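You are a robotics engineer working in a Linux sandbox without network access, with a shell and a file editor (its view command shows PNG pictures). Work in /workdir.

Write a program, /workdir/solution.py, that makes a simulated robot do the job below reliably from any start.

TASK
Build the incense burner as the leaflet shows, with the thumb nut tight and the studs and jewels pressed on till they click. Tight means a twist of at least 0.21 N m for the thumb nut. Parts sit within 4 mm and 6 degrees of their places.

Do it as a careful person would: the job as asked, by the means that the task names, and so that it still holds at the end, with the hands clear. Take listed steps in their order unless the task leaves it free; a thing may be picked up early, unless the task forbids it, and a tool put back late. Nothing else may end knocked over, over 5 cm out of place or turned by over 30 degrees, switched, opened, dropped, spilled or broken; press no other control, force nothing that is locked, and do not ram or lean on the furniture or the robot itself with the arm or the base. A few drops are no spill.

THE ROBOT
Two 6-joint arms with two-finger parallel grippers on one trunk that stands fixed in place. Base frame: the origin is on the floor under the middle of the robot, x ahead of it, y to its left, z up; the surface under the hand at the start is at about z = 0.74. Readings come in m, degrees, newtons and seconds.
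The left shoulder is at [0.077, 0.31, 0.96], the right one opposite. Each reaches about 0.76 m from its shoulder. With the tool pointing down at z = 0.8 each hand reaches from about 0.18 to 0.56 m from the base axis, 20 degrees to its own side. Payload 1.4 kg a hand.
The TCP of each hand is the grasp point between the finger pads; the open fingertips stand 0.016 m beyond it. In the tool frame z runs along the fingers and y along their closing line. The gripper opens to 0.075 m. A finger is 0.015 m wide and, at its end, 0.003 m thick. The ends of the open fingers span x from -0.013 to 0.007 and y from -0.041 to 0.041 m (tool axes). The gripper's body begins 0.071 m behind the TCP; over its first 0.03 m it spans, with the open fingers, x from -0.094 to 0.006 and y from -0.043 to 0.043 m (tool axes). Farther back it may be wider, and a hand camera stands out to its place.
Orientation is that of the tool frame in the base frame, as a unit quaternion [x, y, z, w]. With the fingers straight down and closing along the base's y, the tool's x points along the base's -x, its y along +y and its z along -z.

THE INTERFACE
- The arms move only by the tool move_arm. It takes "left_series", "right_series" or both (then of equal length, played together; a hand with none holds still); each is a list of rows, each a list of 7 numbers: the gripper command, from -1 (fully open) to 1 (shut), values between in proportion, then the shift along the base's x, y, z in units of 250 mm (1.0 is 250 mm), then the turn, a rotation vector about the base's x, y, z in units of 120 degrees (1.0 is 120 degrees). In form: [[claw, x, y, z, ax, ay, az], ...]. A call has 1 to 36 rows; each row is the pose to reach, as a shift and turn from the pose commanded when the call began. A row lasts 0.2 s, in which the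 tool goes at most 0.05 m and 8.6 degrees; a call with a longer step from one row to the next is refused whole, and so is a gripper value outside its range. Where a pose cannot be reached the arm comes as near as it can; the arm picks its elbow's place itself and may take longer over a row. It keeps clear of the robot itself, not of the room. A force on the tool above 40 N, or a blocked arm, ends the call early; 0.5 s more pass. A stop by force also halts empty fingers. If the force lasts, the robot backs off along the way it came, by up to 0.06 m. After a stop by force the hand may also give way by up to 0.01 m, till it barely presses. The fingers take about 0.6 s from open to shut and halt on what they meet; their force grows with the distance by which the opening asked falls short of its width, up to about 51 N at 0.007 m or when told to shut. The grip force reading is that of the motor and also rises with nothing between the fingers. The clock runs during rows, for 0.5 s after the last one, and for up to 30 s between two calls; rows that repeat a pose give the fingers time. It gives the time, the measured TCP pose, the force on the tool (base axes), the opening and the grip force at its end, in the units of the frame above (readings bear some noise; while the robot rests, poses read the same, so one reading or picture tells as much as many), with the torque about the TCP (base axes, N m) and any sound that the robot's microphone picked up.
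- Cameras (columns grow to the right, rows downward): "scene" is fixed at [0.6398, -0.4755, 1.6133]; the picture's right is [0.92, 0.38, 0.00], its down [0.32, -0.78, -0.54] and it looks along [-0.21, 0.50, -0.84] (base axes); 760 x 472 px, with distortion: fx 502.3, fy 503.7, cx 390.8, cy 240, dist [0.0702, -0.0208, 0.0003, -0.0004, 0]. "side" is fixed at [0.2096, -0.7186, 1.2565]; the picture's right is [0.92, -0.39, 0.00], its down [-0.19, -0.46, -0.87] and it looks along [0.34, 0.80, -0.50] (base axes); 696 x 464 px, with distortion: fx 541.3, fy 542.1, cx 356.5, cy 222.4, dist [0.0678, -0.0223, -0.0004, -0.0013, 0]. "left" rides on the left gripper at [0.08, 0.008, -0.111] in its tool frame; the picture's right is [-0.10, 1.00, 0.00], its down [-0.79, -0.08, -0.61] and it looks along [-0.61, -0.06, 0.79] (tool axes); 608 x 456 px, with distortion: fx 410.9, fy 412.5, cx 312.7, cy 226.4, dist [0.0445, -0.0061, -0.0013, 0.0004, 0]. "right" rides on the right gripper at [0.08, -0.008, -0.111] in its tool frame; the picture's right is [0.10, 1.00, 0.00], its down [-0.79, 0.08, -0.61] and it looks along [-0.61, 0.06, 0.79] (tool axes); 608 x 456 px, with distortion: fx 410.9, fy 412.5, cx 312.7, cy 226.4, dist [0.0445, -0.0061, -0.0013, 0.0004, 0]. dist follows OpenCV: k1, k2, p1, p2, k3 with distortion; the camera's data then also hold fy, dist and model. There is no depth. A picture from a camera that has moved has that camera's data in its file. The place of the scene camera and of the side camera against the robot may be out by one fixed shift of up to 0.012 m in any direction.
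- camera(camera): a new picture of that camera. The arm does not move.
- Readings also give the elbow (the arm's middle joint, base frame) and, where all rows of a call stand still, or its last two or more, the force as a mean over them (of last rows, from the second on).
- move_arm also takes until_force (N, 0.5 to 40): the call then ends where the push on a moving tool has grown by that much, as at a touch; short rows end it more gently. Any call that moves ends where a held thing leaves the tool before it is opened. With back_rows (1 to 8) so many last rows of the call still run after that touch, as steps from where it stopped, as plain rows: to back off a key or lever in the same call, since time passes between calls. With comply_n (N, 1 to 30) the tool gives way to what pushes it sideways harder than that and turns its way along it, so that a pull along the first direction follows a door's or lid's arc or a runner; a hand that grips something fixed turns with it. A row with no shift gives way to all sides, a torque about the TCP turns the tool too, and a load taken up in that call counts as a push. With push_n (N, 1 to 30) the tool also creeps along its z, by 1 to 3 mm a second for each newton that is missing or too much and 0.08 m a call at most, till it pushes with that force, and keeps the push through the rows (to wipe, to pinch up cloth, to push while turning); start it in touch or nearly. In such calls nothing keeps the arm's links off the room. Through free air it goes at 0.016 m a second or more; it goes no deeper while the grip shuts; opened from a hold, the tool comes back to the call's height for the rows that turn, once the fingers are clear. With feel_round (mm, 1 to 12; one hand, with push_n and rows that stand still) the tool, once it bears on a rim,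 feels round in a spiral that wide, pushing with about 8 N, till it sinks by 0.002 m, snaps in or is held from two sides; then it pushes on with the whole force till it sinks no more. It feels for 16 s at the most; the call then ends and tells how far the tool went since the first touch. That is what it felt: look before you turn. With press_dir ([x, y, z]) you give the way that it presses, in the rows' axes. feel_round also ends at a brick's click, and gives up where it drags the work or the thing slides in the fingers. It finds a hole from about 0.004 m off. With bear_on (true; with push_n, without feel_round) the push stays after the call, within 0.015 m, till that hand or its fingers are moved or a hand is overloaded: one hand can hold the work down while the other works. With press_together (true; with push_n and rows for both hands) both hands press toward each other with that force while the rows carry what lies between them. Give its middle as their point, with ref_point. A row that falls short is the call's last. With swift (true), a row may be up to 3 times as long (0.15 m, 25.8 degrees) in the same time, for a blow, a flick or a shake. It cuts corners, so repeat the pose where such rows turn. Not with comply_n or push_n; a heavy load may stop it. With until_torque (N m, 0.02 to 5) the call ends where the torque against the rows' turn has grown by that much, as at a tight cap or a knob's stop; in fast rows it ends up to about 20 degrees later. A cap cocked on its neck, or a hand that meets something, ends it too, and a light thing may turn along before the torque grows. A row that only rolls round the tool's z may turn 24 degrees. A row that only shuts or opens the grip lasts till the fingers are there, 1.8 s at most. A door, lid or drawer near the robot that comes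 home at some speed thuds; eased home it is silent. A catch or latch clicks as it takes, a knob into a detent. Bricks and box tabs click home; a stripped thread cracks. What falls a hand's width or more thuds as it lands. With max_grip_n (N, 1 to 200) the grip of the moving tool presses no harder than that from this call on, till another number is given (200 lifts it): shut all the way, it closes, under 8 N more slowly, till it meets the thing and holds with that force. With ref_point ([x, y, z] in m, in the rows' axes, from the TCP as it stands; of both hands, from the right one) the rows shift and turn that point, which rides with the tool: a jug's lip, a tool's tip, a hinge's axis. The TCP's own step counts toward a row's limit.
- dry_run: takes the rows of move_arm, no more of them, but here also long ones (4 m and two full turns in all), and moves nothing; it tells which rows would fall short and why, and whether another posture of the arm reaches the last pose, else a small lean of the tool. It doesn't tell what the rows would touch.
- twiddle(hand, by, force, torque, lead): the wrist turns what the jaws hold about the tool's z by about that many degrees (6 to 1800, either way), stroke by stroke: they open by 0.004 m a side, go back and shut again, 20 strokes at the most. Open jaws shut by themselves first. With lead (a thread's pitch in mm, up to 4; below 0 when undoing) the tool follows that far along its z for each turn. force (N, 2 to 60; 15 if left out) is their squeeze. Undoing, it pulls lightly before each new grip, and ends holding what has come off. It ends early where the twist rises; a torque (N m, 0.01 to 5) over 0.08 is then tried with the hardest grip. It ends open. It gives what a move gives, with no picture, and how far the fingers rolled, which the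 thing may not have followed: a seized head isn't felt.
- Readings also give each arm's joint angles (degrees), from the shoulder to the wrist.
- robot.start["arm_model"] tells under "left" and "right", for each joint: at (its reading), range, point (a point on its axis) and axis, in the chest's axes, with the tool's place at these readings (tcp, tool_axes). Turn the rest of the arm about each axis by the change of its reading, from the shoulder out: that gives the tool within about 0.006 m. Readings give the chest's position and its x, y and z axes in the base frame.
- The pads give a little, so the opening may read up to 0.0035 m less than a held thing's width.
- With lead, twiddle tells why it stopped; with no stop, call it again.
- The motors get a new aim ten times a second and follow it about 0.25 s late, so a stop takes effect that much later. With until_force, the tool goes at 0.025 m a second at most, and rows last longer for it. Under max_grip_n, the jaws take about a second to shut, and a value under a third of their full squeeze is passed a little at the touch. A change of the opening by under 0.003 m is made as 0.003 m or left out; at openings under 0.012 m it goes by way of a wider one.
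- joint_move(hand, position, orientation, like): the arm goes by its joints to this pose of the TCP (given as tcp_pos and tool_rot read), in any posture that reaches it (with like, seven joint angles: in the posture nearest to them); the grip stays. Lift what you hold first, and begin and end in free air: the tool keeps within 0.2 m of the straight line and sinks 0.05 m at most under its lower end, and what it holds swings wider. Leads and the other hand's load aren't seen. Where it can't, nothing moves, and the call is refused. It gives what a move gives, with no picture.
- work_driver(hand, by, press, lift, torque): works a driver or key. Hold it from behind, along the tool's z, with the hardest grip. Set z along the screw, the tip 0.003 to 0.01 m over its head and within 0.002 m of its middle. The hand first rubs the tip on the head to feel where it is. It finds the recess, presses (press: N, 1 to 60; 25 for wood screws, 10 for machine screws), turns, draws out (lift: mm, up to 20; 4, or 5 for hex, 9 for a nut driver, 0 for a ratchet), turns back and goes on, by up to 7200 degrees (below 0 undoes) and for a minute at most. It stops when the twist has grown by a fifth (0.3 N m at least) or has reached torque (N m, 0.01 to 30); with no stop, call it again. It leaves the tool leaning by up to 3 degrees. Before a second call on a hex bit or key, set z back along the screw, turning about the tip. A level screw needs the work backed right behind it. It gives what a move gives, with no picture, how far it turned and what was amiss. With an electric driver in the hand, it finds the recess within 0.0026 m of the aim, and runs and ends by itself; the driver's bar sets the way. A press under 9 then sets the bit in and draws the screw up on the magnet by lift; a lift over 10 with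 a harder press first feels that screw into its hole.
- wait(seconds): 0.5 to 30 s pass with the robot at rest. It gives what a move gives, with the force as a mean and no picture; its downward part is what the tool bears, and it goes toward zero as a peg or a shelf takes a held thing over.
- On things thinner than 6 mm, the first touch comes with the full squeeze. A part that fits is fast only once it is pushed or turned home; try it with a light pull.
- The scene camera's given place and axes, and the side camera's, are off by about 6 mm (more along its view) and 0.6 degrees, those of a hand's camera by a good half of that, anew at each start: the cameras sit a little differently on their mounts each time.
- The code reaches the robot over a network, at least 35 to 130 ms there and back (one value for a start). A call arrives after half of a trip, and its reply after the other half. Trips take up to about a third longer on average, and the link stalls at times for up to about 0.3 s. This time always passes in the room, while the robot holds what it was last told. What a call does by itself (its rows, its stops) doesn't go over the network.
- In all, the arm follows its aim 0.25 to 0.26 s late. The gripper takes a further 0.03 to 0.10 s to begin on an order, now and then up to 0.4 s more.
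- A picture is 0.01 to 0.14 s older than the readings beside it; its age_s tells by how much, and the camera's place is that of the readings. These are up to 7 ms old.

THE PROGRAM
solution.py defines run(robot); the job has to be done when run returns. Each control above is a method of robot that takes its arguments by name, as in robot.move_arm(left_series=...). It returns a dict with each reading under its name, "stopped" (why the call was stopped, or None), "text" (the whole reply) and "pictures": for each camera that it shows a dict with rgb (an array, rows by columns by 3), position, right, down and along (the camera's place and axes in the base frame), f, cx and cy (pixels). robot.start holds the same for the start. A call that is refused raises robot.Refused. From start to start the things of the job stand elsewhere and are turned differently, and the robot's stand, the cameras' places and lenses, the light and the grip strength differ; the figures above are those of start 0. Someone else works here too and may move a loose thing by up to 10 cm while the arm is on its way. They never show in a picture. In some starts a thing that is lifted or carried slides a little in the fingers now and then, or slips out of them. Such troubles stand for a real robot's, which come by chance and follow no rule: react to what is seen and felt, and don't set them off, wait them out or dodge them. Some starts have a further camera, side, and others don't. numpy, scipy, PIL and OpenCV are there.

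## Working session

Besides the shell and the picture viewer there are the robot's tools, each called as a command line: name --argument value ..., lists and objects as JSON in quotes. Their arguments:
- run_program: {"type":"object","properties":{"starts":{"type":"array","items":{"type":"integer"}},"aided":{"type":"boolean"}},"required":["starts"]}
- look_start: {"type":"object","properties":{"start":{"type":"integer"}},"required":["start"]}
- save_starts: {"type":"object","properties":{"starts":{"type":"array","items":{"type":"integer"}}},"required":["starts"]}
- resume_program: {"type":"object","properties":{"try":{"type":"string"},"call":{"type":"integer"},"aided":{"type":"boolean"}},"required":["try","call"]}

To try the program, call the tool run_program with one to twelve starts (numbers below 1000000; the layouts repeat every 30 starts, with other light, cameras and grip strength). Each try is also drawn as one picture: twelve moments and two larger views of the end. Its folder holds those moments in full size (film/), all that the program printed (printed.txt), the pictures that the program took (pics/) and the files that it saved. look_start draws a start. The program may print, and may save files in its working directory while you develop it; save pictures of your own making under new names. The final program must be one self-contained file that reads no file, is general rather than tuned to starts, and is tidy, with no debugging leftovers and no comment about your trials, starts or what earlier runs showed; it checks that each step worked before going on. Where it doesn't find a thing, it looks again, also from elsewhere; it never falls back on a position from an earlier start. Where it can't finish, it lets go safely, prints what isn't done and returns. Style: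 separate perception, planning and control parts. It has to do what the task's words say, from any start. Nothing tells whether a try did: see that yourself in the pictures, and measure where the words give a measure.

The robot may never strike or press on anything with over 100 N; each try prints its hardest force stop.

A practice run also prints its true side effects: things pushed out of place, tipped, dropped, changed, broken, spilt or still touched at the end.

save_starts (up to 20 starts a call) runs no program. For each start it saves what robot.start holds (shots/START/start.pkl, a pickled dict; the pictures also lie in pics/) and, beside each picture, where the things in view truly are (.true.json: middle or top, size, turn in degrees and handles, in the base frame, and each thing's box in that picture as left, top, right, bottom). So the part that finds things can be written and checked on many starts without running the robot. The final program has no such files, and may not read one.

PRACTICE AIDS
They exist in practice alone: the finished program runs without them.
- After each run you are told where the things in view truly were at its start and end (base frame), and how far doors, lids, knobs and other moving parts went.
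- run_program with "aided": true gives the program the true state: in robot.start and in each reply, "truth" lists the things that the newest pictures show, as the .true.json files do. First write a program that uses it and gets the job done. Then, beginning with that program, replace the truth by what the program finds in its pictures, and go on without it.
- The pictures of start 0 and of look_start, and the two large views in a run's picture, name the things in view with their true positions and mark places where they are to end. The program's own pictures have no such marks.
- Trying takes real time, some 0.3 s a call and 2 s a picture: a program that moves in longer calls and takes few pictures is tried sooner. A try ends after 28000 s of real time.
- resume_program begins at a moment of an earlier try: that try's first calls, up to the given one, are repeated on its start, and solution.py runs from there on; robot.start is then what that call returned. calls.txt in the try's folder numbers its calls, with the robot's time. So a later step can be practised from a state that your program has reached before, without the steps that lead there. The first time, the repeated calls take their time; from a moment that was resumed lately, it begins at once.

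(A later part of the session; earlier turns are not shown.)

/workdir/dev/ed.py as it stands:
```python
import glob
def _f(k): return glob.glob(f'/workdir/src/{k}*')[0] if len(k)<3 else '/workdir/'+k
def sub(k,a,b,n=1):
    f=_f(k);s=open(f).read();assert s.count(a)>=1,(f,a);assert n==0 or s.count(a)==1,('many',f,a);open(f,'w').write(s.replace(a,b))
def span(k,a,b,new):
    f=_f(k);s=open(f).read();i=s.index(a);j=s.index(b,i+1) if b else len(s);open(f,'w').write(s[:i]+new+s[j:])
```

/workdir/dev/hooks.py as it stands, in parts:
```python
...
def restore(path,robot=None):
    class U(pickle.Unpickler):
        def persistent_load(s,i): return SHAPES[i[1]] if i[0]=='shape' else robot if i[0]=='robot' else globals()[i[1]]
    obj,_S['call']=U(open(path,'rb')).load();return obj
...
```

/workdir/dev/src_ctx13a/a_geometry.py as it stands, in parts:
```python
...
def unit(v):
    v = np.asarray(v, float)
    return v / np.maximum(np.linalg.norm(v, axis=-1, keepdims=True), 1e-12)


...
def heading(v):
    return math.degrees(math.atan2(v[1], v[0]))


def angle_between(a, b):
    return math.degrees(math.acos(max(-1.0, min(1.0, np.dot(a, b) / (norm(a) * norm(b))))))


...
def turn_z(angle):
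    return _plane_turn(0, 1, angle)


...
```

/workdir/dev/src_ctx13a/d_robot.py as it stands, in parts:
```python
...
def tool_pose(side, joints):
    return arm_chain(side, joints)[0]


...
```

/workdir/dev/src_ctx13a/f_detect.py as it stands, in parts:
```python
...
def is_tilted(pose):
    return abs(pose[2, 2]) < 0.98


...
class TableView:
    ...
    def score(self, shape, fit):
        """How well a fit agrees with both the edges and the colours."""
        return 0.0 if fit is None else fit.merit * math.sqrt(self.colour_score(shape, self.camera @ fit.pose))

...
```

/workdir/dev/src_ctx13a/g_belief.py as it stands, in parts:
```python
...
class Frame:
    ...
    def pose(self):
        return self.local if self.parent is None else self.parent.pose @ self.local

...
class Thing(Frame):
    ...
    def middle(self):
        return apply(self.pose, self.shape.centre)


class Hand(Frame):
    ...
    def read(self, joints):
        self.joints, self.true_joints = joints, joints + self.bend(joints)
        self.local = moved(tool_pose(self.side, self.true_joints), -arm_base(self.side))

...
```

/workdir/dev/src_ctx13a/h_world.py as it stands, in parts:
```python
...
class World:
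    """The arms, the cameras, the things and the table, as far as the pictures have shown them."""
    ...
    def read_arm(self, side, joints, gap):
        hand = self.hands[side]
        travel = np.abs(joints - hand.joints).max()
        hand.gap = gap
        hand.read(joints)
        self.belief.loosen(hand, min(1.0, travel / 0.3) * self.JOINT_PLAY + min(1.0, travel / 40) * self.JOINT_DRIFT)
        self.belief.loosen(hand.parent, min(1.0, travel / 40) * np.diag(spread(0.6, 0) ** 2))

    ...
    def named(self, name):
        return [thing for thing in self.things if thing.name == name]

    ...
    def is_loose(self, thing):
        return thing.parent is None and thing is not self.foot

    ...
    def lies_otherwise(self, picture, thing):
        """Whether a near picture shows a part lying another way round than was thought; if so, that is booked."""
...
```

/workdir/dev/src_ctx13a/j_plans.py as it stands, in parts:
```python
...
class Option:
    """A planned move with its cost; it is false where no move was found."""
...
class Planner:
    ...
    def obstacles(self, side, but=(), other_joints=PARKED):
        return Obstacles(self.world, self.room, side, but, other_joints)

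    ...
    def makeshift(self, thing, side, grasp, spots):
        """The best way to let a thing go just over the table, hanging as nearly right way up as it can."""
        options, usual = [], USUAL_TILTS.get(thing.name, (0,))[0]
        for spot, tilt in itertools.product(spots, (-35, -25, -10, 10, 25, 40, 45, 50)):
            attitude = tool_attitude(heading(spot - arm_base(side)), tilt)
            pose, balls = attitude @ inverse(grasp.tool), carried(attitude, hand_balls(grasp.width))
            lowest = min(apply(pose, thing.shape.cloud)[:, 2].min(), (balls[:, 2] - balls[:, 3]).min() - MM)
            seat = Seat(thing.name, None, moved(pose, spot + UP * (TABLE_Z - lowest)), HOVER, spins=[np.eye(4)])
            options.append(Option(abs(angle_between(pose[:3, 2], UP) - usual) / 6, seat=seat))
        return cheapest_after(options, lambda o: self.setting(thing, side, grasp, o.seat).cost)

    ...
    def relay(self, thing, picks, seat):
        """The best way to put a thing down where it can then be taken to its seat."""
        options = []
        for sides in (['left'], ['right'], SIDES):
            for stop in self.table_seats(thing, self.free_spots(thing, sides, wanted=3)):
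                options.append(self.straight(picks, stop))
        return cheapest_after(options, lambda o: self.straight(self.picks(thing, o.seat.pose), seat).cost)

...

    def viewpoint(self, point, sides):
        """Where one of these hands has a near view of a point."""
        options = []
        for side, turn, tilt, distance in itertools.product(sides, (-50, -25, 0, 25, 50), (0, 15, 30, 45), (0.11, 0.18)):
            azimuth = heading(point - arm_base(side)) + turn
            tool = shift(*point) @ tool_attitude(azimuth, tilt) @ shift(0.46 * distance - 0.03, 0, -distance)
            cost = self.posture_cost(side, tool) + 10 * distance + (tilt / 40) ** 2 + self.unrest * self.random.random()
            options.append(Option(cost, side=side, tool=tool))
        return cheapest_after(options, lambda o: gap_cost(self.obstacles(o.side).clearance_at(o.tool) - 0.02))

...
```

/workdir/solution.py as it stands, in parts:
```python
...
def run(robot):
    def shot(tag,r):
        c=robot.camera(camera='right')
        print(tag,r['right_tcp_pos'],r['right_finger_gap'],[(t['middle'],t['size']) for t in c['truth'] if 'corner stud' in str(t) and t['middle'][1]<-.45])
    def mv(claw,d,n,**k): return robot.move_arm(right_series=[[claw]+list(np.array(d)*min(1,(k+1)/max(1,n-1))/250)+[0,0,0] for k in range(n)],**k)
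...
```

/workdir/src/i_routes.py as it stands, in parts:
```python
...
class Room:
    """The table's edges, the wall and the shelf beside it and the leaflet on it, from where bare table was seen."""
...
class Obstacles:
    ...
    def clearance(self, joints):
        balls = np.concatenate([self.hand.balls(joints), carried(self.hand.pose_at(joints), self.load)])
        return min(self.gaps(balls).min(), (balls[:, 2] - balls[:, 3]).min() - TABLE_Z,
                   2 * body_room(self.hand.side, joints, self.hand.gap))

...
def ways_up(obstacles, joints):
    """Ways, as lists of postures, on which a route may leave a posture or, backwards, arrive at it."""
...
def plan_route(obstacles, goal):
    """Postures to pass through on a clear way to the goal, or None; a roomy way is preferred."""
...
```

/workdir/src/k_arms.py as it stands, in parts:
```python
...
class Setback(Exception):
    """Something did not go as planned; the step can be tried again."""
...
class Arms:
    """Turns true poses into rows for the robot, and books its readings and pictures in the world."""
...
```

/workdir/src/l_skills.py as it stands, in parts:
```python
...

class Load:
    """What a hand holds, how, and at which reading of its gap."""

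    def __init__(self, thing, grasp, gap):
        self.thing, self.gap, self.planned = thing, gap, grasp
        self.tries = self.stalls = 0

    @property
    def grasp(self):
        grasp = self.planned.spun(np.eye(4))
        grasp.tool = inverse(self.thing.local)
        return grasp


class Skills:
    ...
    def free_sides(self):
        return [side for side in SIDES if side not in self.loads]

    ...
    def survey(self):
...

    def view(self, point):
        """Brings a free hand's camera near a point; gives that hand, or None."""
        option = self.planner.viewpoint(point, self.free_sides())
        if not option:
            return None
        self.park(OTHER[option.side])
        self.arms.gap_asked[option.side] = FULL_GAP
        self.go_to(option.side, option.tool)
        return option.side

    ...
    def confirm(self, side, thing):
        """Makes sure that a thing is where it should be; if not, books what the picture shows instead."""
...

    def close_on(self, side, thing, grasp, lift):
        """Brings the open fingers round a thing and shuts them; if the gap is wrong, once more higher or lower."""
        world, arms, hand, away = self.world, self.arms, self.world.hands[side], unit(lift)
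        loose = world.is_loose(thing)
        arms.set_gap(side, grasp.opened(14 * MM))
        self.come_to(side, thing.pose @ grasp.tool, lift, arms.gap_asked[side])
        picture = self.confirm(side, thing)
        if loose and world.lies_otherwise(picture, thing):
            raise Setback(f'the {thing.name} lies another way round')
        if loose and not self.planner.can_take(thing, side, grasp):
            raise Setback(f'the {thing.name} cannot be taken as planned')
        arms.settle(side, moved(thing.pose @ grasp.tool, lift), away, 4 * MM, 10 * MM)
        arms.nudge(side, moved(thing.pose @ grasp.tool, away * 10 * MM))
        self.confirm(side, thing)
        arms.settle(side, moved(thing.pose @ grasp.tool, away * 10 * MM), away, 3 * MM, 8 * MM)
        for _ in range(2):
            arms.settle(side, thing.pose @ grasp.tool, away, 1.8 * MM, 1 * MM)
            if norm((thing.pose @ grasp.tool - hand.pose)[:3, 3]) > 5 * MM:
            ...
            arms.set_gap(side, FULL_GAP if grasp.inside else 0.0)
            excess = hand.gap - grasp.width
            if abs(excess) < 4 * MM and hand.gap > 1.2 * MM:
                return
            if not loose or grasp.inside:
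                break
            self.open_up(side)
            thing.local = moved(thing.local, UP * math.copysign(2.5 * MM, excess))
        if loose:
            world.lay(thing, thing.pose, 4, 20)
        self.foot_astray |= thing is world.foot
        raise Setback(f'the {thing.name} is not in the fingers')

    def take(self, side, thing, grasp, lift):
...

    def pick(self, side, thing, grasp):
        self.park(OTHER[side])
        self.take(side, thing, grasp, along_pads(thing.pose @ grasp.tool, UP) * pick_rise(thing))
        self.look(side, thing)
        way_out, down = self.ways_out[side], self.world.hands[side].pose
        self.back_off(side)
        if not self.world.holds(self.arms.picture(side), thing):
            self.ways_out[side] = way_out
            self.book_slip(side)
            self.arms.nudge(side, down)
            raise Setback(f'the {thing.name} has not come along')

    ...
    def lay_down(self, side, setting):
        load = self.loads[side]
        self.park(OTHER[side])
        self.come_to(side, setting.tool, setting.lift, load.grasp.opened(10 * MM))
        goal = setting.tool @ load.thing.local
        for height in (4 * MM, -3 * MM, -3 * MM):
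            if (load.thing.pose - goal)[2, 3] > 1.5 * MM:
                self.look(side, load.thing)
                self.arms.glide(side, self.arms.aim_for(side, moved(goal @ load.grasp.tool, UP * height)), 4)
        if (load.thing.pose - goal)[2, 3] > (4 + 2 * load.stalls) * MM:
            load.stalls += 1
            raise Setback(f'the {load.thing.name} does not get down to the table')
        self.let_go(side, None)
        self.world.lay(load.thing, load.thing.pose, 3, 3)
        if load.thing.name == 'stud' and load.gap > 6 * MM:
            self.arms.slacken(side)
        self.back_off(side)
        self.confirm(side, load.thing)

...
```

```bash
cd /workdir && sed -n 150,305p src/h_world.py; sed -i "s/\[(t\['middle'\],t\['size'\]) for t in c\['truth'\] if 'corner stud' in str(t) and t\['middle'\]\[1\]<-.45\]/[str(t)[25:150] for t in c['truth'] if 'corner stud' in str(t) and ', -0.5' in str(t)]/" solution.py
```

```text
            self.accept(picture, thing, fit)
        return seen

    def recognise(self, picture, thing):
        """Tracks a large, well-attested part; where the search is wide, a few edges could be any part's."""
        _, covariance = self.belief.expect(thing, self.cameras[picture.name])
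        wide = np.trace(covariance[:3, :3]) > (12 * MM) ** 2
        return thing.evidence > 5 and thing.shape.size > 0.03 and self.track(picture, thing, 18 * wide)

    def holds(self, picture, thing):
        """Tracks a held thing; false only where the picture plainly shows that it is not in the fingers."""
        if self.track(picture, thing):
            return True
        fit = self.fit(picture, thing, *self._upsets(thing))
        return fit is not None and fit.merit > 0.3

    def track_foot(self, picture):
        """From afar, a few edges that show past an arm are not trusted."""
        return any([self.track(picture, thing, 0 if picture.name in SIDES else 12) for thing in self.landmarks()])

    def rests_at(self, thing, base, plane):
        """Takes in that a thing's origin lies in the xy plane of a pose on another thing."""
        self.belief.observe(thing, base, plane, np.pad(np.outer(plane[:3, 2], plane[:3, 2]), (0, 3)) / (0.2 * MM) ** 2)

    def table_view(self, picture):
        camera = self.cameras[picture.name].pose
        blocked = np.zeros((picture.height, picture.width), np.uint8)
        for *centre, radius in carried(inverse(camera), self._other_arms(picture)):
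            if centre[2] > 0.6 * norm(centre):
                pixel = picture.project(np.array(centre))
                cv2.circle(blocked, (int(pixel[0]), int(pixel[1])), int(picture.focal[0] * radius / centre[2] + 3), 1, -1)
        return TableView(picture, camera, blocked > 0)

    def tilts(self, name):
        return USUAL_TILTS.get(name, (0,)) + (FALLEN_TILTS.get(name, ()) if name in self.fallen else ())

    def _examine(self, picture, view, shape, proposed, through):
        """Fits a proposal's outline, that of a tilted part in its likeliest lies; gives the score and the fit."""
        camera, best = self.cameras[picture.name], (0.0, None)
        lies = view.likely_lies(shape, self.tilts(shape.name), through) if is_tilted(proposed) else [(1, proposed, through)]
        for rating, rest, ray in lies:
            trial = Thing(shape, moved(rest, view.places(shape, rest, ray)))
            self.belief.add(trial, lying_spread(shape, rest, 100, 15 if shape.size < 0.02 else 7))
            pose, covariance = self.belief.expect(trial, camera)
            self.belief.remove(trial)
            information = np.linalg.inv(covariance + self.MODEL_ERROR)
            information[:3, :3] += (np.eye(3) - np.outer(ray, ray)) / (shape.radius / 9 + 1 * MM) ** 2
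            others = [other for other in self.things if norm(other.middle - trial.middle) > 0.8 * other.shape.size + 0.01]
            fit = fit_outline(picture, self._outline_source(picture, shape, others), pose, np.linalg.inv(information), 2)
            best = max(best, (view.score(shape, fit) * rating ** 2, fit), key=lambda entry: entry[0])
        return best

    def lies_otherwise(self, picture, thing):
        """Whether a near picture shows a part lying another way round than was thought; if so, that is booked."""
        shape, tilted = thing.shape, is_tilted(thing.pose)
        if not tilted and 180 not in self.tilts(thing.name):
            return False
        view = self.table_view(picture)
        ray = unit(apply(inverse(view.camera) @ thing.pose, shape.bulk.mean(0)))
        rival = thing.pose if tilted else resting(shape, 180 * (thing.pose[2, 2] > 0), heading(thing.pose[:3, 0]))
        (score, fit), present = self._examine(picture, view, shape, rival, ray), self.fit(picture, thing)
        if not fit or not present or angle_between((view.camera @ fit.pose)[:3, 2], thing.pose[:3, 2]) < 20:
            return False
        if tilted:
            better = score > max(self.LEAST_MERIT, 1.25 * view.score(shape, present))
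        else:
            better = score > 0.2 and fit.merit > max(self.LEAST_MERIT, present.merit * present.count / fit.count)
        if better:
            self.lay(thing, view.camera @ fit.pose, 10, 20)
            self.accept(picture, thing, fit)
        return better

    def _enter(self, picture, shape, score, fit):
        """Books a recognised part, as a known one if one lies there."""
        camera = self.cameras[picture.name]
        pose, look = camera.pose @ fit.pose, picture.focal[0] * shape.radius / norm(fit.pose[:3, 3])
        for thing in self.candidates:
            if thing.shape is shape and self.is_loose(thing):
                expected, covariance = self.belief.expect(thing, camera)
                away = twist_between(expected, shape.alike(fit.pose, expected))
                if norm(away[:3]) < 3 * math.sqrt(np.trace(covariance[:3, :3])) + shape.radius + 5 * MM:
                    break
        else:
            thing = self.belief.add(Thing(shape, pose), lying_spread(shape, pose, 50, 20))
            self.candidates.append(thing)
            away, covariance = np.zeros(6), 0
        agrees = away @ np.linalg.solve(covariance + np.diag(spread(1.5, 2) ** 2), away) < 25
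        if not thing.evidence or (not agrees and look > 0.7 * thing.closest_look):
            self.lay(thing, pose, 50, 20)
            agrees = True
        if agrees:
            self.accept(picture, thing, fit)
        thing.evidence += score ** 3 * min(look, 25)
        thing.closest_look = max(thing.closest_look, look)

    def lay(self, thing, pose, shift_mm, turn_deg):
        """Takes a thing to lie on the table, in the resting pose that is nearest to `pose`."""
        shape, tilt = thing.shape, angle_between(pose[:3, 2], UP)
        tilt = min(USUAL_TILTS.get(shape.name, (0,)) + FALLEN_TILTS.get(shape.name, ()), key=lambda t: abs(t - tilt))
        rest = resting(shape, tilt, heading(pose[:3, 0] if tilt in (0, 180) else pose[:3, 2]))
        rest = shape.alike(moved(rest, apply(pose, shape.centre) * [1, 1, 0]), pose)
        self.belief.reset(thing, None, rest, lying_spread(shape, rest, shift_mm, turn_deg))

    def seize(self, thing, hand, tool):
        """Takes a thing to be held: the pads centre it and square it up. `tool` is the grasp in its frame."""
        self.belief.attach(thing, hand)
        pad = shift(*PAD)
        squared = np.array([0, 1, 0, 1, 0, 1])
        error = twist_between(pad, thing.local @ tool @ pad) * squared
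        pose = pad @ inverse(twisted(pad, error)) @ thing.local
        self.belief.loosen(thing, self.slack(thing, spread([0.4, 5, 0.4], [6, 1.2, 6])))
        to_pad = lever(PAD - thing.local[:3, 3])
        self.belief.observe(thing, hand, pose, to_pad.T @ np.diag(squared / spread(0.2, 1) ** 2) @ to_pad)

    def doubt_hold(self, thing):
        """Allows for a held thing lying nearer to its hand's camera, or farther from it, than was thought."""
        sight = np.append(unit((thing.local - self.cameras[thing.parent.side].local)[:3, 3]), np.zeros(3))
        give = self.slack(thing, spread([0.6, 0.1, 0.6], [0.5, 1.5, 0.5]))
        self.belief.loosen(thing, np.outer(sight, sight) * (2 * MM) ** 2 + give)

    @staticmethod
    def slack(thing, sigmas):
        """Covariance of a held thing that may shift and turn about the pads."""
        from_pad = lever(thing.local[:3, 3] - PAD)
        return from_pad @ np.diag(sigmas ** 2) @ from_pad.T

    def _choose_things(self):
        """Keeps the best-attested candidates that neither overlap nor exceed the kit's counts."""
        self.things = []
        for thing in sorted(self.candidates, key=lambda t: (self.is_loose(t), -t.evidence)):
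            overlaps = self.is_loose(thing) and any(
                other.parent is None and norm((other.middle - thing.middle)[:2])
                < 0.7 * (min(other.shape.high[:2]) + min(thing.shape.high[:2])) for other in self.things)
            if not overlaps and len(self.named(thing.name)) < COUNTS[thing.name]:
                self.things.append(thing)

    def forget(self, thing):
        self.candidates.remove(thing)
        self.belief.remove(thing)
        self._choose_things()

    def drop_vanished(self, view):
        """Forgets loose things in whose place the picture shows bare table."""
        for thing in list(filter(self.is_loose, self.candidates)):
            _, covariance = self.belief.expect(thing, self.cameras[view.picture.name])
            certain = np.trace(covariance[:3, :3]) < (0.7 * thing.shape.radius) ** 2
            if certain and view.bare((apply(thing.pose, thing.shape.cloud) * 3 + thing.middle) / 4).mean() > 0.9:
                self.forget(thing)

    def detect(self, picture):
        """Finds the parts that lie on the table; a kind that has fallen may lie any way up."""
        known = [thing for thing in self.things if not self.is_loose(thing) or self.recognise(picture, thing)]
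        view, camera = self.table_view(picture), self.cameras[picture.name]
        unexplained = view.open.copy()
        for thing in known:
            if apply(inverse(view.camera), thing.middle)[2] > thing.shape.size:
```

resume_program --try "051_start258" --call 203 --aided true

```text
start 258: the program ran to its end; ended at 311 s after 13 calls; force stops 0; side effects: bu stud1 on the floor; picture: runs/053_start258/film.png
truly, at the start (base frame, m): burner foot middle [0.491, 0.079, 0.822], turned -96.0 degrees; brass band middle [0.351, 0.212, 0.745], turned -45.0 degrees; turned bead middle [0.353, -0.008, 0.756], turned -122.0 degrees; brass band middle [0.565, -0.077, 0.745], turned 12.0 degrees; flared neck middle [0.464, 0.289, 0.752], turned 25.0 degrees; square capital middle [0.635, 0.132, 0.753], turned -87.0 degrees; thick washer middle [0.495, 0.191, 0.743], turned -19.0 degrees; burner body middle [0.563, -0.273, 0.79], turned -96.0 degrees; brass liner middle [0.654, -0.415, 0.758], turned -158.0 degrees; iron grate middle [0.435, -0.071, 0.75], turned -40.0 degrees; pierced lid middle [0.354, -0.123, 0.766], turned 178.0 degrees; thumb nut middle [0.557, 0.221, 0.747], turned 145.0 degrees; brass corner stud middle [0.682, -0.258, 0.749], turned -21.0 degrees; red jewel middle [0.609, 0.228, 0.746], turned 125.0 degrees; brass corner stud middle [0.561, -0.426, 0.749], turned 72.0 degrees; red jewel middle [0.382, -0.297, 0.746], turned -115.0 degrees
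truly, at the end (base frame, m): burner foot middle [0.384, 0.067, 0.822], turned -90.0 degrees; brass band middle [0.351, 0.212, 0.745], turned -45.0 degrees; turned bead middle [0.402, 0.394, 0.756], turned -58.0 degrees; brass band middle [0.565, -0.077, 0.745], turned 13.0 degrees; flared neck middle [0.464, 0.289, 0.752], turned 25.0 degrees; square capital middle [0.635, 0.132, 0.753], turned -87.0 degrees; thick washer middle [0.495, 0.191, 0.743], turned -19.0 degrees; burner body middle [0.563, -0.273, 0.79], turned -96.0 degrees; brass liner middle [0.654, -0.415, 0.758], turned -158.0 degrees; iron grate middle [0.435, -0.071, 0.75], turned -40.0 degrees; pierced lid middle [0.354, -0.123, 0.766], turned 178.0 degrees; thumb nut middle [0.557, 0.221, 0.747], turned 145.0 degrees; brass corner stud middle [0.682, -0.258, 0.749], turned -21.0 degrees; red jewel middle [0.609, 0.228, 0.746], turned 125.0 degrees; red jewel middle [0.382, -0.297, 0.746], turned -115.0 degrees; brass corner stud middle [0.442, 0.124, 0.761], turned 22.0 degrees
start [0.3778, -0.5077, 0.7585] 0.0123 ["ud', 'centre': [0.383, -0.509, 0.752], 'size': [0.014, 0.014, 0.022], 'yaw': 100.0, 'tilt': 167, 'foot_top_z': [0.739, 0.765]"]
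down [0.3785, -0.5077, 0.7571] 0.0123 ["ud', 'centre': [0.383, -0.509, 0.751], 'size': [0.014, 0.014, 0.022], 'yaw': 100.0, 'tilt': 166, 'foot_top_z': [0.738, 0.763]"]
down [0.3793, -0.5084, 0.7566] 0.0123 ["ud', 'centre': [0.384, -0.51, 0.751], 'size': [0.014, 0.014, 0.022], 'yaw': 100.0, 'tilt': 166, 'foot_top_z': [0.738, 0.764]}"]
down [0.383, -0.5107, 0.756] 0.0123 ["ud', 'centre': [0.387, -0.512, 0.751], 'size': [0.014, 0.014, 0.022], 'yaw': 101.0, 'tilt': 178, 'foot_top_z': [0.74, 0.762]}"]
down [0.386, -0.5129, 0.7556] 0.0123 ["ud', 'centre': [0.391, -0.514, 0.751], 'size': [0.014, 0.014, 0.022], 'yaw': 101.0, 'tilt': 178, 'foot_top_z': [0.74, 0.762]}"]
ease [0.388, -0.5142, 0.7548] 0.0131 ["ud', 'centre': [0.393, -0.516, 0.751], 'size': [0.014, 0.014, 0.022], 'yaw': 101.0, 'tilt': 170, 'foot_top_z': [0.739, 0.763]"]
open [0.3898, -0.5127, 0.755] 0.0241 []
```

```bash
cd /workdir && for f in runs/04[036]_*/log.txt runs/051_*/log.txt; do grep "##" $f | grep -A1 "move stud.* 74[67]\.\] to" | grep -v "^--" | sed 's/## //; s/move stud//; s/ to \[.*//; s/SETBACK the stud//' | paste -sd' ' | sed "s|^|${f:5:12} |" | grep cost | cut -c1-330; done; sed -n '/def likely_lies/,/def score/p' src/f_detect.py; sed -n '/def score/,/^$/p' src/f_detect.py; sed -n 14,34p src/f_detect.py
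```

```text
040_start201 [224]  right cost 10.0 tilt 65 [369. -89. 746.] [227]  is not where it was
040_start213 [253]  right cost 14.5 tilt 85 [ 553. -180.  746.] [256]  is not where it was
040_start218 [164]  right cost 15.1 tilt 0 [217.  21. 746.] [167]  is not where it was [245]  left cost 10.6 tilt 0 [ 355. -169.  746.] [258] lay stud left [372. 496. 757.] lie 145
040_start221 [339]  left cost 11.4 tilt 70 [503.  93. 746.] [342]  is not where it was
043_start202 [295]  right cost 12.2 tilt 75 [ 452. -307.  746.] [310] pass cost 3.0 [ 478. -138. 1037.]
043_start227 [295]  left cost 8.5 tilt 55 [341. 279. 746.] [301]  is not where it was
043_start228 [215]  right cost 11.3 tilt 0 [672. -19. 746.] [220]  lies another way round [457]  right cost 4.4 tilt 30 [ 689. -262.  746.] [461]  is not where it was
043_start229 [179]  right cost 10.4 tilt 60 [ 338. -301.  746.] [183]  is not where it was [322]  right cost 15.8 tilt 85 [ 453. -110.  746.] [325]  lies another way round
043_start231 [726]  right cost 11.1 tilt 55 [ 431. -247.  746.] [731]  is not where it was
046_start245 [409]  right cost 14.7 tilt 0 [ 367. -392.  746.] [427] pass cost 6.7 [ 468. -176.  932.]
046_start246 [257]  right cost 11.6 tilt 65 [ 499. -180.  746.] [262]  is not where it was
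046_start248 [201]  right cost 13.8 tilt 0 [218.  29. 746.] [205]  is not where it was [228]  right cost 12.1 tilt 0 [ 357. -159.  746.] [248] lay stud right [ 400. -380.  760.] lie 136
046_start251 [404]  right cost 11.1 tilt 60 [349. -71. 746.] [408]  cannot be taken as planned [408]  right cost 15.1 tilt 70 [349. -71. 746.] [425] pass cost 4.4 [ 510. -184.  955.]
046_start253 [177]  right cost 7.9 tilt 0 [ 514. -145.  746.] [181]  is not where it was
046_start255 [286]  right cost 9.2 tilt 0 [ 525. -182.  746.] [289]  is not where it was
051_start257 [299]  left cost 9.1 tilt 55 [342. 281. 746.] [303]  is not where it was
051_start258 [155]  right cost 11.2 tilt 0 [673. -11. 746.] [160]  lies another way round [178]  right cost 6.9 tilt 0 [ 569. -422.  746.] [196] lay stud right [ 380. -500.  758.] lie 133 [210]  left cost 11.5 tilt 0 [644. -10. 746.] [229] lay stud left [426. 203. 761.] lie 145 [617]  right cost 16.5 tilt 30 [ 479. -566.  746.] 
051_start260 [285]  right cost 8.7 tilt 55 [ 332. -311.  746.] [289]  is not where it was
051_start262 [291]  right cost 9.8 tilt 55 [ 410. -391.  746.] [296]  is not where it was
051_start265 [246]  right cost 17.8 tilt 90 [ 651. -192.  746.] [250]  is not where it was
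051_start266 [277]  right cost 12.4 tilt 75 [ 430. -346.  746.] [281]  lies another way round
051_start268 [77]  right cost 8.9 tilt 55 [302. -23. 746.] [81]  is not where it was [310]  right cost 10.4 tilt 0 [511. -42. 746.] [314]  is not where it was
    def likely_lies(self, shape, tilts, ray):
        """The distinct resting poses, each with its rating and its ray, whose silhouettes best fill a patch of colour."""
        pixel, distance = self.picture.project(ray), norm(self.ground(ray) - self.camera[:3, 3])
        half = int(1.7 * self.picture.focal[0] * shape.size / distance) + 2
        slack, width = half // 3, 2 * half + 1
        patch = np.stack(np.meshgrid(*[np.arange(-half - slack, half + slack + 1)] * 2), -1) + pixel.round()
        likeness = self.picture.lookup(self.likeness, patch) * self.picture.lookup(self.open, patch)[..., None]
        stands_out = likeness[..., [solid.colour for solid in shape.solids]].max(-1) - likeness[..., TABLE]
        found, kept = [], []
        for rest in (resting(shape, tilt, yaw) for tilt in tilts if tilt % 180 for yaw in range(0, 360, 15)):
            mask = self.silhouette(shape, moved(rest, self.places(shape, rest, ray)), pixel - half, (width, width))
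            sums = cv2.matchTemplate(stands_out.astype(np.float32), mask.astype(np.float32), cv2.TM_CCORR)
            _, filled, _, place = cv2.minMaxLoc(sums)
            found.append((filled, rest, self.picture.rays(pixel.round() + place - slack)))
        found.sort(key=lambda entry: -entry[0])
        for filled, rest, through in found:
            if filled > 0.9 * found[0][0] and all(angle_between(rest[:3, 2], other[1][:3, 2]) > 30 for other in kept):
                kept.append((filled / found[0][0], rest, through))
        return kept[:4]

    def score(self, shape, fit):
    def score(self, shape, fit):
        """How well a fit agrees with both the edges and the colours."""
        return 0.0 if fit is None else fit.merit * math.sqrt(self.colour_score(shape, self.camera @ fit.pose))

    GREY: [(0.14, 0.03), (0.3, 0.03), (0.3, -0.07), (0.14, -0.05)],
}

# How a part may lie: the angle of its axis from the vertical; the later ones only after a fall.
USUAL_TILTS = {'stud': (145, 90)}
FALLEN_TILTS = {'stud': (63,), 'jewel': (90, 128, 180), 'band': (90,), 'bead': (45, 90), 'neck': (45, 180),
                'capital': (40, 139, 180), 'nut': (40, 90, 180), 'body': (83.7, 180), 'liner': (62, 180),
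                'grate': (127, 180), 'lid': (58, 119)}


def _likeness_table():
    layers = []
    for corners in MATERIAL_CHROMA.values():
        outside = np.ones((300, 300), np.uint8)
        cv2.fillPoly(outside, [np.round((np.array(corners) + [0.5, 2.0]) * 100).astype(np.int32)], 0)
        layers.append(np.exp(-0.5 * (cv2.distanceTransform(outside, cv2.DIST_L2, 5) / 4.5) ** 2))
    return np.stack(layers, -1)


LIKENESS = _likeness_table()
```

```bash
cd /workdir && ls dev | tr '\n' ' '; grep -l "survey" dev/*.py | tr '\n' ' '; grep -n "shots" dev/hooks.py | cut -c1-260; grep -n "def is_tilted" -A3 src/*.py; cp -r src dev/src_ctx13b; PYTHONPATH=dev python - <<'E'
from ed import *
sub('h',"""        camera, best = self.cameras[picture.name], (0.0, None)
""","""        camera, found = self.cameras[picture.name], [(0.0, 0.0, None)]
""")
sub('h',"""            best = max(best, (view.score(shape, fit) * rating ** 2, fit), key=lambda entry: entry[0])
        return best
""","""            score = view.score(shape, fit) * rating ** 2
            odds = 1.4 if shape.name not in self.fallen and abs(tilt_off(shape.name, rest)) < 5 else 1.0
            found.append((score * odds, score, fit))
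        return max(found, key=lambda entry: entry[0])[1:]
""")
sub('f',"""

def _likeness_table():""","""

def tilt_off(name, pose):
    \"\"\"By how many degrees a part is tilted more than in its commonest lie.\"\"\"
    return angle_between(pose[:3, 2], UP) - USUAL_TILTS.get(name, (0,))[0]


def _likeness_table():""")
sub('j',"""        options, usual = [], USUAL_TILTS.get(thing.name, (0,))[0]
""","""        options = []
""")
sub('j',"abs(angle_between(pose[:3, 2], UP) - usual) / 6","abs(tilt_off(thing.name, pose)) / 6")
sub('j',"""    def viewpoint(self, point, sides):
        \"\"\"Where one of these hands has a near view of a point.\"\"\"
""","""    def viewpoint(self, point, sides, across):
        \"\"\"Where one of these hands has a near view of a point, as nearly across a level direction as it can.\"\"\"
""")
sub('j',"""            options.append(Option(cost, side=side, tool=tool))
""","""            options.append(Option(cost + 6 * (turn_z(azimuth)[:3, 0] @ across) ** 2, side=side, tool=tool))
""")
sub('l',"""    def view(self, point):""","""    def view(self, point, across=(0, 0, 0)):""")
sub('l',"self.planner.viewpoint(point, self.free_sides())","self.planner.viewpoint(point, self.free_sides(), across)")
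sub('l',"""        picture = self.confirm(side, thing)
        if loose and world.lies_otherwise(picture, thing):
            raise Setback(f'the {thing.name} lies another way round')
""","""        self.confirm_lie(side, thing)
""")
sub('l',"""    def close_on(self, side""","""    def confirm_lie(self, side, thing):
        picture = self.confirm(side, thing)
        if self.world.is_loose(thing) and self.world.lies_otherwise(picture, thing):
            raise Setback(f'the {thing.name} lies another way round')

    def close_on(self, side""")
sub('l',"""    def pick(self, side, thing, grasp):
""","""    def pick(self, side, thing, grasp):
        if by_stud_head(thing, grasp):  # this hand would look along the stud, where one lie is like another
            viewer = self.view(thing.middle, unit(thing.pose[:3, 2] * [1, 1, 0]))
            if viewer:
                self.confirm_lie(viewer, thing)
""")
sub('l',"if load.thing.name == 'stud' and load.gap > 6 * MM:","if by_stud_head(load.thing, load.planned):")
sub('l',"""

class Load:""","""

def by_stud_head(thing, grasp):
    return thing.name == 'stud' and grasp.width > 6 * MM


class Load:""")
E
grep -n "viewpoint" src/*.py dev/*.py | cut -c1-140
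```

```text
ba0.py base0.py build.sh cal0.pkl cal1.pkl campose.pkl campose.py col.pkl colstat.py cps.txt dims.py e1.py e2.py e3.py e4.py e5.py ed.py errdata.pkl errfield.py errfit.py f_1_open.png f_1_shut.png f_3_open.png f_3_shut.png fingers.py fitdims.py footviews.pkl footviews.py ft.py gate.py grid.py hooks.py kin_check.py lean.py lg.sh load.py m0.png m1.png m2.png m3.png m4.png mock.py mock_after.txt mock_before.txt mock_extra.py mockall.sh mont.py montage.py mounts.pkl ortho.py posts.py prop.py reach.py rooms.py sb.py src_ctx10a src_ctx11a src_ctx11b src_ctx12a src_ctx12b src_ctx12c src_ctx13a src_ctx3 src_ctx4 src_ctx5a src_ctx6a src_ctx7a src_ctx8a src_ctx9a stats.py survey_test.py t1.py t10.py t11.py t12.py t13.py t14.py t15.py t16.py t17.py t18.py t19.py t2.py t20.py t21.py t22.py t23.py t24.py t25.py t26.py t27.py t28.py t29.py t3.py t30.py t31.py t32.py t33.py t34.py t35.py t36.py t37.py t38.py t39.py t4.py t40.py t41.py t42.py t5.py t6.py t7.py t8.py t9.py ups.py v.png v.py v0.png v1.png v2.png v_capital.png v_nut.png v_stud.png viewplan.py world_006_start0.pkl world_006_start1.pkl world_006_start17.pkl world_006_start21.pkl world_006_start3.pkl world_006_start44.pkl world_006_start7.pkl world_006_start9.pkl x1.py x2.py x3.py x4.py x5.py x6.py x7.py x8.py x9.py xlib.py z.py dev/e4.py dev/hooks.py dev/sb.py dev/survey_test.py dev/t5.py dev/x1.py dev/x7.py dev/x8.py dev/xlib.py 68:    p=old(s,*a,**k);p.call=_S['call'];_S.setdefault('shots',{})[p.call]={h:(v.joints,v.gap) for h,v in s.world.hands.items()};return p
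102:    log('cpu %.0f'%time.process_time());pickle.dump(_S['moves'],open('moves.pkl','wb'));pickle.dump(_S.get('shots'),open('shots.pkl','wb'));pickle.dump(_S.get('fits'),open('fits.pkl','wb'))
src/f_detect.py:43:def is_tilted(pose):
src/f_detect.py-44-    return abs(pose[2, 2]) < 0.98
src/f_detect.py-45-
src/f_detect.py-46-
src/j_plans.py:319:    def viewpoint(self, point, sides, across):
src/l_skills.py:104:        option = self.planner.viewpoint(point, self.free_sides(), across)
```

```bash
cd /workdir && cat dev/survey_test.py | cut -c1-240 | head -30; ls runs/051_start258/pics | head -8 | tr '\n' ' '; cat runs/051_start258/pics/$(ls runs/051_start258/pics | grep json | sed -n 6p) | tr -d ' \n' | cut -c1-600; python -c "
import pickle;s=pickle.load(open('/workdir/runs/051_start258/shots.pkl','rb'));print(list(s)[:22],s[0])"
```

```text
exec(open('dev/load.py').read())
M=pickle.load(open('dev/mounts.pkl','rb'));C=pickle.load(open('dev/campose.pkl','rb'))
def wmap(w,sc=.45):
    im=np.zeros((int(700*sc),int(1420*sc),3),np.uint8)
    im[...,1]=cv2.resize((np.minimum(w.seen_bare,3)*40).astype(np.uint8),im.shape[1::-1],interpolation=0)
    f=lambda P:((P[...,:2]-WORK_AREA[0])[...,::-1]*1000*sc).astype(np.int32)
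    for t in w.candidates:
        c=(255,255,255) if t in w.things else (0,0,255)
        cv2.polylines(im,[cv2.convexHull(f(apply(t.pose,t.shape.cloud)))],True,c);cv2.putText(im,'%s%.0f'%(t.name[:4],t.evidence),tuple(f(t.middle)+4),0,.33,c)
    return im
ims=[]
for run in RUNS6[int(sys.argv[1])::2]:
    E=list(entries(run));w=World();t0=time.time()
    for h in SIDES:
        P=[p for p in E if p.name==h];P=[p for p in P if p.finger_gap>.07][:1]+[p for p in P if .02<p.finger_gap<.06][:1]
        m=find_mount([(p,p.finger_gap) for p in P],P[0].mount);w.add_camera(P[0],m)
        e=twist_between(inverse(M[run,h]),inverse(m));pass
    P=[p for p in E if p.tag=='survey' and p.name!='side']
    for p in P:
        for h in SIDES: w.read_arm(h,solve_joints(h,pose_from_reading(p.l[h+'_tcp_pos'],p.l[h+'_tool_rot']),-20),p.l[h+'_finger_gap'])
        if p.name in SIDES: p.mask_fingers(w.cameras[p.name].local,p.finger_gap)
        else: w.add_camera(p)
        w.detect(p);w.map_table(p)
    err={}
    for t in C[run]:
        n=NAMES[t['name']];d=[x.middle-t['centre'] for x in w.named(n)]
        if d: err[n+str(len(err))]=(min(d,key=norm)[:2],t['centre'][:2])
    A=np.array([e[1] for e in err.values()]);B=np.array([e[0] for e in err.values()]);r=B-B.mean(0);a=(A-A.mean(0))[:,::-1]*[-1,1];r-=a*(a*r).sum()/(a*a).sum()
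    print(run,'%.0fs'%(time.time()-t0),'missing',w.missing(),'shift',B.mean(0)/MM,{k:round(norm(v)/MM,1) for k,v in zip(err,r) if norm(v)>.0015},'weak',[(t.name,round(float(t.evidence),1)) for t in w.things if t.evidence<5],'false',[(t.name
    ims.append(label(wmap(w),run));pickle.dump(w,open(f'dev/world_{run}.pkl','wb'))
000_left.json 000_left.png 000_right.json 000_right.png 000_scene.json 000_scene.png 000_side.json 000_side.png {"position":[0.1412,-0.3069,1.0911],"right":[-0.0945,0.9955,0.0004],"down":[0.787,0.0744,0.6125],"along":[0.6098,0.0582,-0.7905],"f":410.9,"cx":312.7,"cy":226.4,"fy":412.5,"dist":[0.0445,-0.0061,-0.0013,0.0004,0],"model":"radial","age_s":0.039}
[0, 2, 5, 7, 9, 11, 13, 15, 17, 19, 21, 24, 26, 28, 30, 32, 34, 36, 40, 42, 52, 54] {'left': (array([23.91257823,  5.40733908, 96.68381062, 77.52597588,  0.58245609,
       23.79993285]), 0.075), 'right': (array([18.09931856, 16.47205531, 88.75263614, 74.92166402,  0.28918748,
       18.21354073]), 0.075)}
```

```bash
cd /workdir && cat > dev/resurvey.py <<'E'
# offline replay of the survey: resurvey.py SRCDIR RUNGLOB...
import glob,sys,os,json,pickle,time,types
for f in sorted(glob.glob(sys.argv[1]+'/*.py')): exec(compile(open(f).read(),f,'exec'))
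def data(f):
    d=json.load(open(f[:-4]+'.json'));d['rgb']=cv2.imread(f)[...,::-1].copy();return d
for run in [r for a in sys.argv[2:] for r in sorted(glob.glob(a))]:
    shots=pickle.load(open(run+'/shots.pkl','rb'));calls=list(shots)[1:]
    fs=sorted(glob.glob(run+'/pics/*.png'),key=lambda f:int(os.path.basename(f).split('_')[0]))
    first={os.path.basename(f)[4:-4]:data(f) for f in fs if os.path.basename(f).startswith('000')};fs=fs[len(first):]
    w=World();s=Skills.__new__(Skills);s.world=w;a=s.arms=Arms.__new__(Arms);a.world=w;a.gap_asked={};a.read={}
    def book(c):
        for h in SIDES: w.read_arm(h,*shots[c][h]);a.read[h]=tool_pose(h,shots[c][h][0])
    def camera(camera):
        book(calls.pop(0));f=fs.pop(0);assert camera in f;return {'pictures':{camera:data(f)}}
    book(0);a.robot=types.SimpleNamespace(start={'pictures':first},camera=camera);a.follow=a.set_gap=lambda *x:None
    s.planner=Planner(w,Room(w));s.survey()
    print(run[5:],' | '.join('%d %d t%.0f h%.0f e%.0f'%(*(t.middle[:2]/MM),angle_between(t.pose[:3,2],UP),heading(t.pose[:3,2]),t.evidence) for t in sorted(w.named('stud'),key=lambda t:t.middle[1])),len(w.things),flush=True)
E
export OMP_NUM_THREADS=1 OPENBLAS_NUM_THREADS=1; (python dev/resurvey.py dev/src_ctx13b 'runs/051_*' runs/046_start248 runs/046_start253 runs/046_start255 > /tmp/a.txt 2>&1 &  python dev/resurvey.py src 'runs/051_*' runs/046_start248 runs/046_start253 runs/046_start255 > /tmp/b.txt 2>&1; wait); diff /tmp/a.txt /tmp/b.txt | grep '^[<>]' | sort -k2,2 -s; wc -l /tmp/b.txt
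```

```text
< 046_start248 321 -252 t145 h45 e11 | 357 -160 t90 h-99 e7 | 253 -143 t145 h-180 e10 | 217 27 t90 h-49 e8 21
> 046_start248 321 -252 t145 h45 e11 | 357 -164 t145 h144 e6 | 253 -143 t145 h-179 e11 | 217 26 t145 h-5 e8 21
< 046_start253 501 -268 t145 h53 e12 | 513 -145 t90 h-172 e10 | 616 86 t145 h97 e13 | 420 176 t145 h109 e7 21
> 046_start253 501 -268 t145 h53 e12 | 507 -144 t145 h-19 e9 | 616 86 t145 h98 e12 | 420 176 t145 h109 e7 21
< 046_start255 524 -182 t145 h-178 e12 | 302 -180 t145 h38 e9 | 624 -101 t145 h-89 e9 | 408 139 t145 h-30 e11 21
> 046_start255 524 -182 t145 h-178 e12 | 302 -180 t145 h38 e9 | 624 -101 t145 h-89 e8 | 408 139 t145 h-31 e11 21
< 051_start257 423 -118 t145 h32 e20 | 397 150 t145 h-51 e15 | 344 282 t90 h-90 e11 | 423 445 t145 h25 e10 21
> 051_start257 423 -118 t145 h32 e20 | 397 150 t145 h-51 e15 | 342 280 t145 h-45 e11 | 427 444 t145 h155 e10 21
< 051_start258 566 -422 t90 h115 e10 | 395 -365 t145 h60 e19 | 685 -251 t145 h-44 e3 | 670 -11 t90 h-137 e11 21
> 051_start258 565 -420 t145 h82 e10 | 396 -366 t145 h56 e18 | 685 -251 t145 h-44 e3 | 666 -13 t145 h6 e12 21
< 051_start259 331 -300 t90 h94 e13 | 445 -109 t145 h142 e14 | 336 -84 t145 h42 e13 | 639 53 t145 h-167 e9 21
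> 051_start259 330 -300 t145 h69 e13 | 445 -109 t145 h142 e14 | 336 -84 t145 h42 e13 | 639 53 t145 h-167 e9 21
< 051_start260 550 -447 t145 h134 e8 | 473 -408 t145 h-82 e14 | 332 -309 t90 h96 e12 | 307 -112 t145 h99 e16 21
> 051_start260 550 -447 t145 h134 e8 | 473 -408 t145 h-81 e14 | 331 -307 t145 h71 e11 | 307 -112 t145 h99 e17 21
< 051_start261 435 -256 t145 h8 e8 | 227 -109 t145 h-10 e10 | 369 -93 t145 h111 e14 | 318 40 t145 h84 e14 21
> 051_start261 435 -256 t145 h6 e7 | 227 -109 t145 h-9 e10 | 369 -93 t145 h114 e13 | 318 39 t145 h84 e14 21
< 051_start262 410 -391 t90 h70 e20 | 327 -357 t145 h32 e13 | 339 -182 t145 h18 e11 | 381 -90 t145 h13 e18 21
> 051_start262 409 -390 t145 h35 e20 | 327 -357 t145 h32 e13 | 339 -182 t145 h18 e11 | 381 -90 t145 h13 e18 21
< 051_start263 540 -222 t145 h-26 e18 | 367 -63 t145 h-82 e18 | 328 146 t145 h-23 e12 | 426 212 t145 h148 e10 21
> 051_start263 540 -222 t145 h-26 e18 | 367 -63 t145 h-80 e17 | 328 146 t145 h-23 e12 | 426 212 t145 h148 e10 21
< 051_start264 580 -335 t145 h-15 e9 | 406 -235 t145 h156 e4 | 558 -178 t145 h-23 e12 | 350 135 t145 h20 e14 21
> 051_start264 580 -335 t145 h-13 e8 | 406 -235 t145 h156 e5 | 557 -178 t145 h-23 e12 | 350 135 t145 h20 e14 21
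< 051_start265 609 -345 t145 h180 e7 | 378 -270 t145 h10 e7 | 650 -191 t90 h140 e10 | 329 38 t145 h-84 e17 21
> 051_start265 609 -346 t145 h179 e7 | 378 -270 t145 h10 e7 | 646 -190 t145 h20 e9 | 328 37 t145 h10 e17 21
< 051_start266 429 -347 t90 h96 e16 | 466 -335 t145 h-149 e11 | 434 -111 t145 h-130 e9 | 361 78 t145 h-60 e17 21
> 051_start266 429 -346 t145 h89 e16 | 466 -335 t145 h-149 e11 | 434 -111 t145 h-130 e9 | 361 78 t145 h-60 e17 21
< 051_start268 507 -40 t145 h82 e11 | 302 -23 t90 h-73 e7 | 334 162 t145 h144 e14 | 279 190 t145 h158 e9 21
> 051_start268 507 -40 t145 h82 e10 | 302 -25 t145 h-48 e7 | 335 162 t145 h144 e13 | 279 190 t145 h158 e8 21
15 /tmp/b.txt
```

```bash
cd /workdir && PYTHONPATH=dev python - <<'E'
from ed import *
sub('l',"""        if loose:
            world.lay(thing, thing.pose, 4, 20)
""","""        if loose:
            world.lay(thing, thing.pose, 4, 20)
            if is_tilted(thing.pose):
                world.fallen.add(thing.name)
""")
E
grep "##" runs/051_start257/log.txt | awk -F'[][]' '$2>=340 && $2<=372' | cut -c1-100 | uniq | head -20; ls runs/051_start257/cp | tr '\n' ' ' | cut -c1-400
cat > dev/t43.py <<'E'
import glob,sys,os
p=sorted(glob.glob(os.path.abspath(sys.argv[1])))[0];os.chdir('/tmp/mock/r')
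for f in sorted(glob.glob('/workdir/src/*.py'))+['/workdir/dev/hooks.py']: exec(compile(open(f).read(),f,'exec'))
np.set_printoptions(precision=1,suppress=True)
job=restore(p)[0];w=job.world;P=job.planner
for h in SIDES: print(h,w.hands[h].joints,w.hands[h].pose[:3,3]/MM,P.obstacles(h,other_joints=None).clearance(w.hands[h].joints)/MM,P.obstacles(h,other_joints=None).clearance(PARKED)/MM)
print(job.skills.ways_out.keys(),job.skills.loads)
E
python dev/t43.py 'runs/051_start257/cp/0356*'
```

```text
[356] ## DONE stud [ 0.2  0.3  0.1 -0.2 -0.1 -0. ] clicked cpu 56
[356] ## move jewel left cost 0.3 tilt 10 [318. -21. 746.] to [ 378. -113.  771.]
[356] ## SETBACK there is no clear way for the right arm
[356] ## move jewel left cost 0.6 tilt 15 [318. -21. 746.] to [ 378. -113.  771.]
[356] ## SETBACK there is no clear way for the right arm
[356] ## move jewel left cost 0.7 tilt 15 [318. -21. 746.] to [ 378. -113.  771.]
[356] ## SETBACK there is no clear way for the right arm
[356] ## move jewel left cost 2.7 tilt 5 [318. -21. 746.] to [ 378. -113.  771.]
[356] ## SETBACK there is no clear way for the right arm
[356] ## move jewel left cost 2.3 tilt 20 [318. -21. 746.] to [ 378. -113.  771.]
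[356] ## SETBACK there is no clear way for the right arm
[356] ## move jewel left cost 1.0 tilt 20 [318. -21. 746.] to [ 378. -113.  771.]
[356] ## SETBACK there is no clear way for the right arm
[356] ## move jewel left cost 4.1 tilt 15 [584. 323. 746.] to [ 378. -113.  771.]
[356] ## SETBACK there is no clear way for the right arm
[356] ## move jewel left cost 7.0 tilt 30 [619. 150. 746.] to [ 378. -113.  771.]
[356] ## SETBACK there is no clear way for the right arm
[356] ## move jewel left cost 5.7 tilt 30 [612. 200. 746.] to [ 378. -113.  771.]
[356] ## SETBACK there is no clear way for the right arm
[356] ## move jewel left cost 5.7 tilt 10 [318. -21. 746.] to [ 378. -113.  771.]
0037_stud_t74.0.pkl 0164_stud_t232.5.pkl 0232_stud_t332.3.pkl 0299_stud_t434.9.pkl 0303_stud_t444.2.pkl 0356_jewel_t521.5.pkl 0360_jewel_t545.5.pkl 0412_jewel_t618.4.pkl 0442_jewel_t660.1.pkl 0463_jewel_t689.4.pkl 0501_jewel_t748.0.pkl 0520_jewel_t772.1.pkl 0539_jewel_t799.6.pkl 0570_band_t849.9.pkl 0605_bead_t898.2.pkl 0653_band_t965.1.pkl 0695_neck_t1018.5.pkl 0735_capital_t1065.7.pkl 0769_washe
left [  0.3 -14.8 117.7  77.2  -0.3   0.2] [224.  303.5 978.4] 61.542242956652736 62.98954867216984
right [  9.3  15.1 131.   36.5  30.1 -97.8] [ 320.8 -212.4  805. ] 21.31541912156292 50.71163546367015
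dict_keys([]) {}
```

```bash
cd /workdir && grep "##" runs/051_start257/log.txt | awk -F'[][]' '$2>=356 && $2<=415' | cut -c1-100 | tail -8; cat >> dev/t43.py <<'E'
print([(t.name,(t.middle/MM).round()) for t in w.things if t.middle[1]<-0.05 and t.parent is None],vars(P.room))
o=P.obstacles('right',other_joints=None);s=o.hand.joints
print(plan_route(o,PARKED))
for way in ways_up(o,s):
    print([ (j.round(),round(o.clearance(j)/MM)) for j in way])
    a=(way or [s])[-1];print('    ',np.array([o.clearance(j)/MM for j in np.linspace(a,PARKED,14)]).round())
E
python dev/t43.py 'runs/051_start257/cp/0356*' | sed 's/np.float64//g; s/array//g'
```

```text
[356] ## move jewel left cost 8.7 tilt 20 [584. 323. 746.] to [ 378. -113.  771.]
[356] ## SETBACK there is no clear way for the right arm
[356] ## move jewel right cost 4.6 tilt 25 [318. -21. 746.] to [ 412. -146.  771.]
[360] ## SETBACK the jewel is not where it was
[360] ## move jewel left cost 8.2 tilt 15 [584. 323. 746.] to [ 380. -114.  771.]
[375] ## fit jewel left cost 0.7 tilt 13 [-43.  46.  98.  -2. -20. -22.]
[412] ## DONE jewel [ 0.   0.1  0.5  1.3 -0.   0. ] clicked cpu 77
[412] ## move jewel right cost 0.6 tilt 25 [349.  50. 746.] to [ 413. -147.  771.]
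left [  0.3 -14.8 117.7  77.2  -0.3   0.2] [224.  303.5 978.4] 61.542242956652736 62.98954867216984
right [  9.3  15.1 131.   36.5  30.1 -97.8] [ 320.8 -212.4  805. ] 21.31541912156292 50.71163546367015
dict_keys([]) {}
[('foot', ([ 378., -146.,  822.])), ('grate', ([517., -67., 750.])), ('liner', ([ 673., -125.,  758.]))] {'near': (0.2500000000000001), 'right': (-0.32999999999999974), 'left': (0.7700000000000012), 'front': (0.731), 'leaflet': ((0.010000000000000564), (0.5100000000000007))}
None
[]
     [21. 19. 10.  4.  1.  1.  3.  7. 14. 24. 35. 46. 53. 51.]
[(([  9.,   9., 127.,  46.,  30., -98.]), 30)]
     [30. 19. 10.  4.  0. -0.  2.  7. 14. 23. 34. 47. 53. 51.]
[(([  9.,   4., 120.,  58.,  30., -98.]), 30)]
     [30. 18.  9.  3. -0. -1.  2.  6. 14. 23. 34. 47. 53. 51.]
[(([  9.,  11., 129.,  43.,  30., -98.]), 29), (([  9.,   8., 129.,  43.,  30., -98.]), 30), (([  9.,   5., 129.,  43.,  30., -98.]), 31), (([  9.,   5., 125.,  43.,  30., -98.]), 32), (([  9.,   2., 125.,  43.,  30., -98.]), 34), (([  9.,   2., 125.,  43.,  30., -98.]), 34)]
     [34. 22. 12.  6.  2.  1.  3.  7. 14. 23. 34. 47. 53. 51.]
[(([  9.,  11., 129.,  43.,  30., -98.]), 29), (([  9.,   8., 129.,  43.,  30., -98.]), 30), (([  9.,   5., 129.,  43.,  30., -98.]), 31), (([  9.,   5., 125.,  43.,  30., -98.]), 32), (([  9.,   2., 125.,  43.,  30., -98.]), 34), (([  9.,  -3., 101.,  71.,  30., -98.]), 34)]
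     [34. 22. 12.  5.  1.  0.  2.  7. 14. 23. 34. 47. 53. 51.]
```

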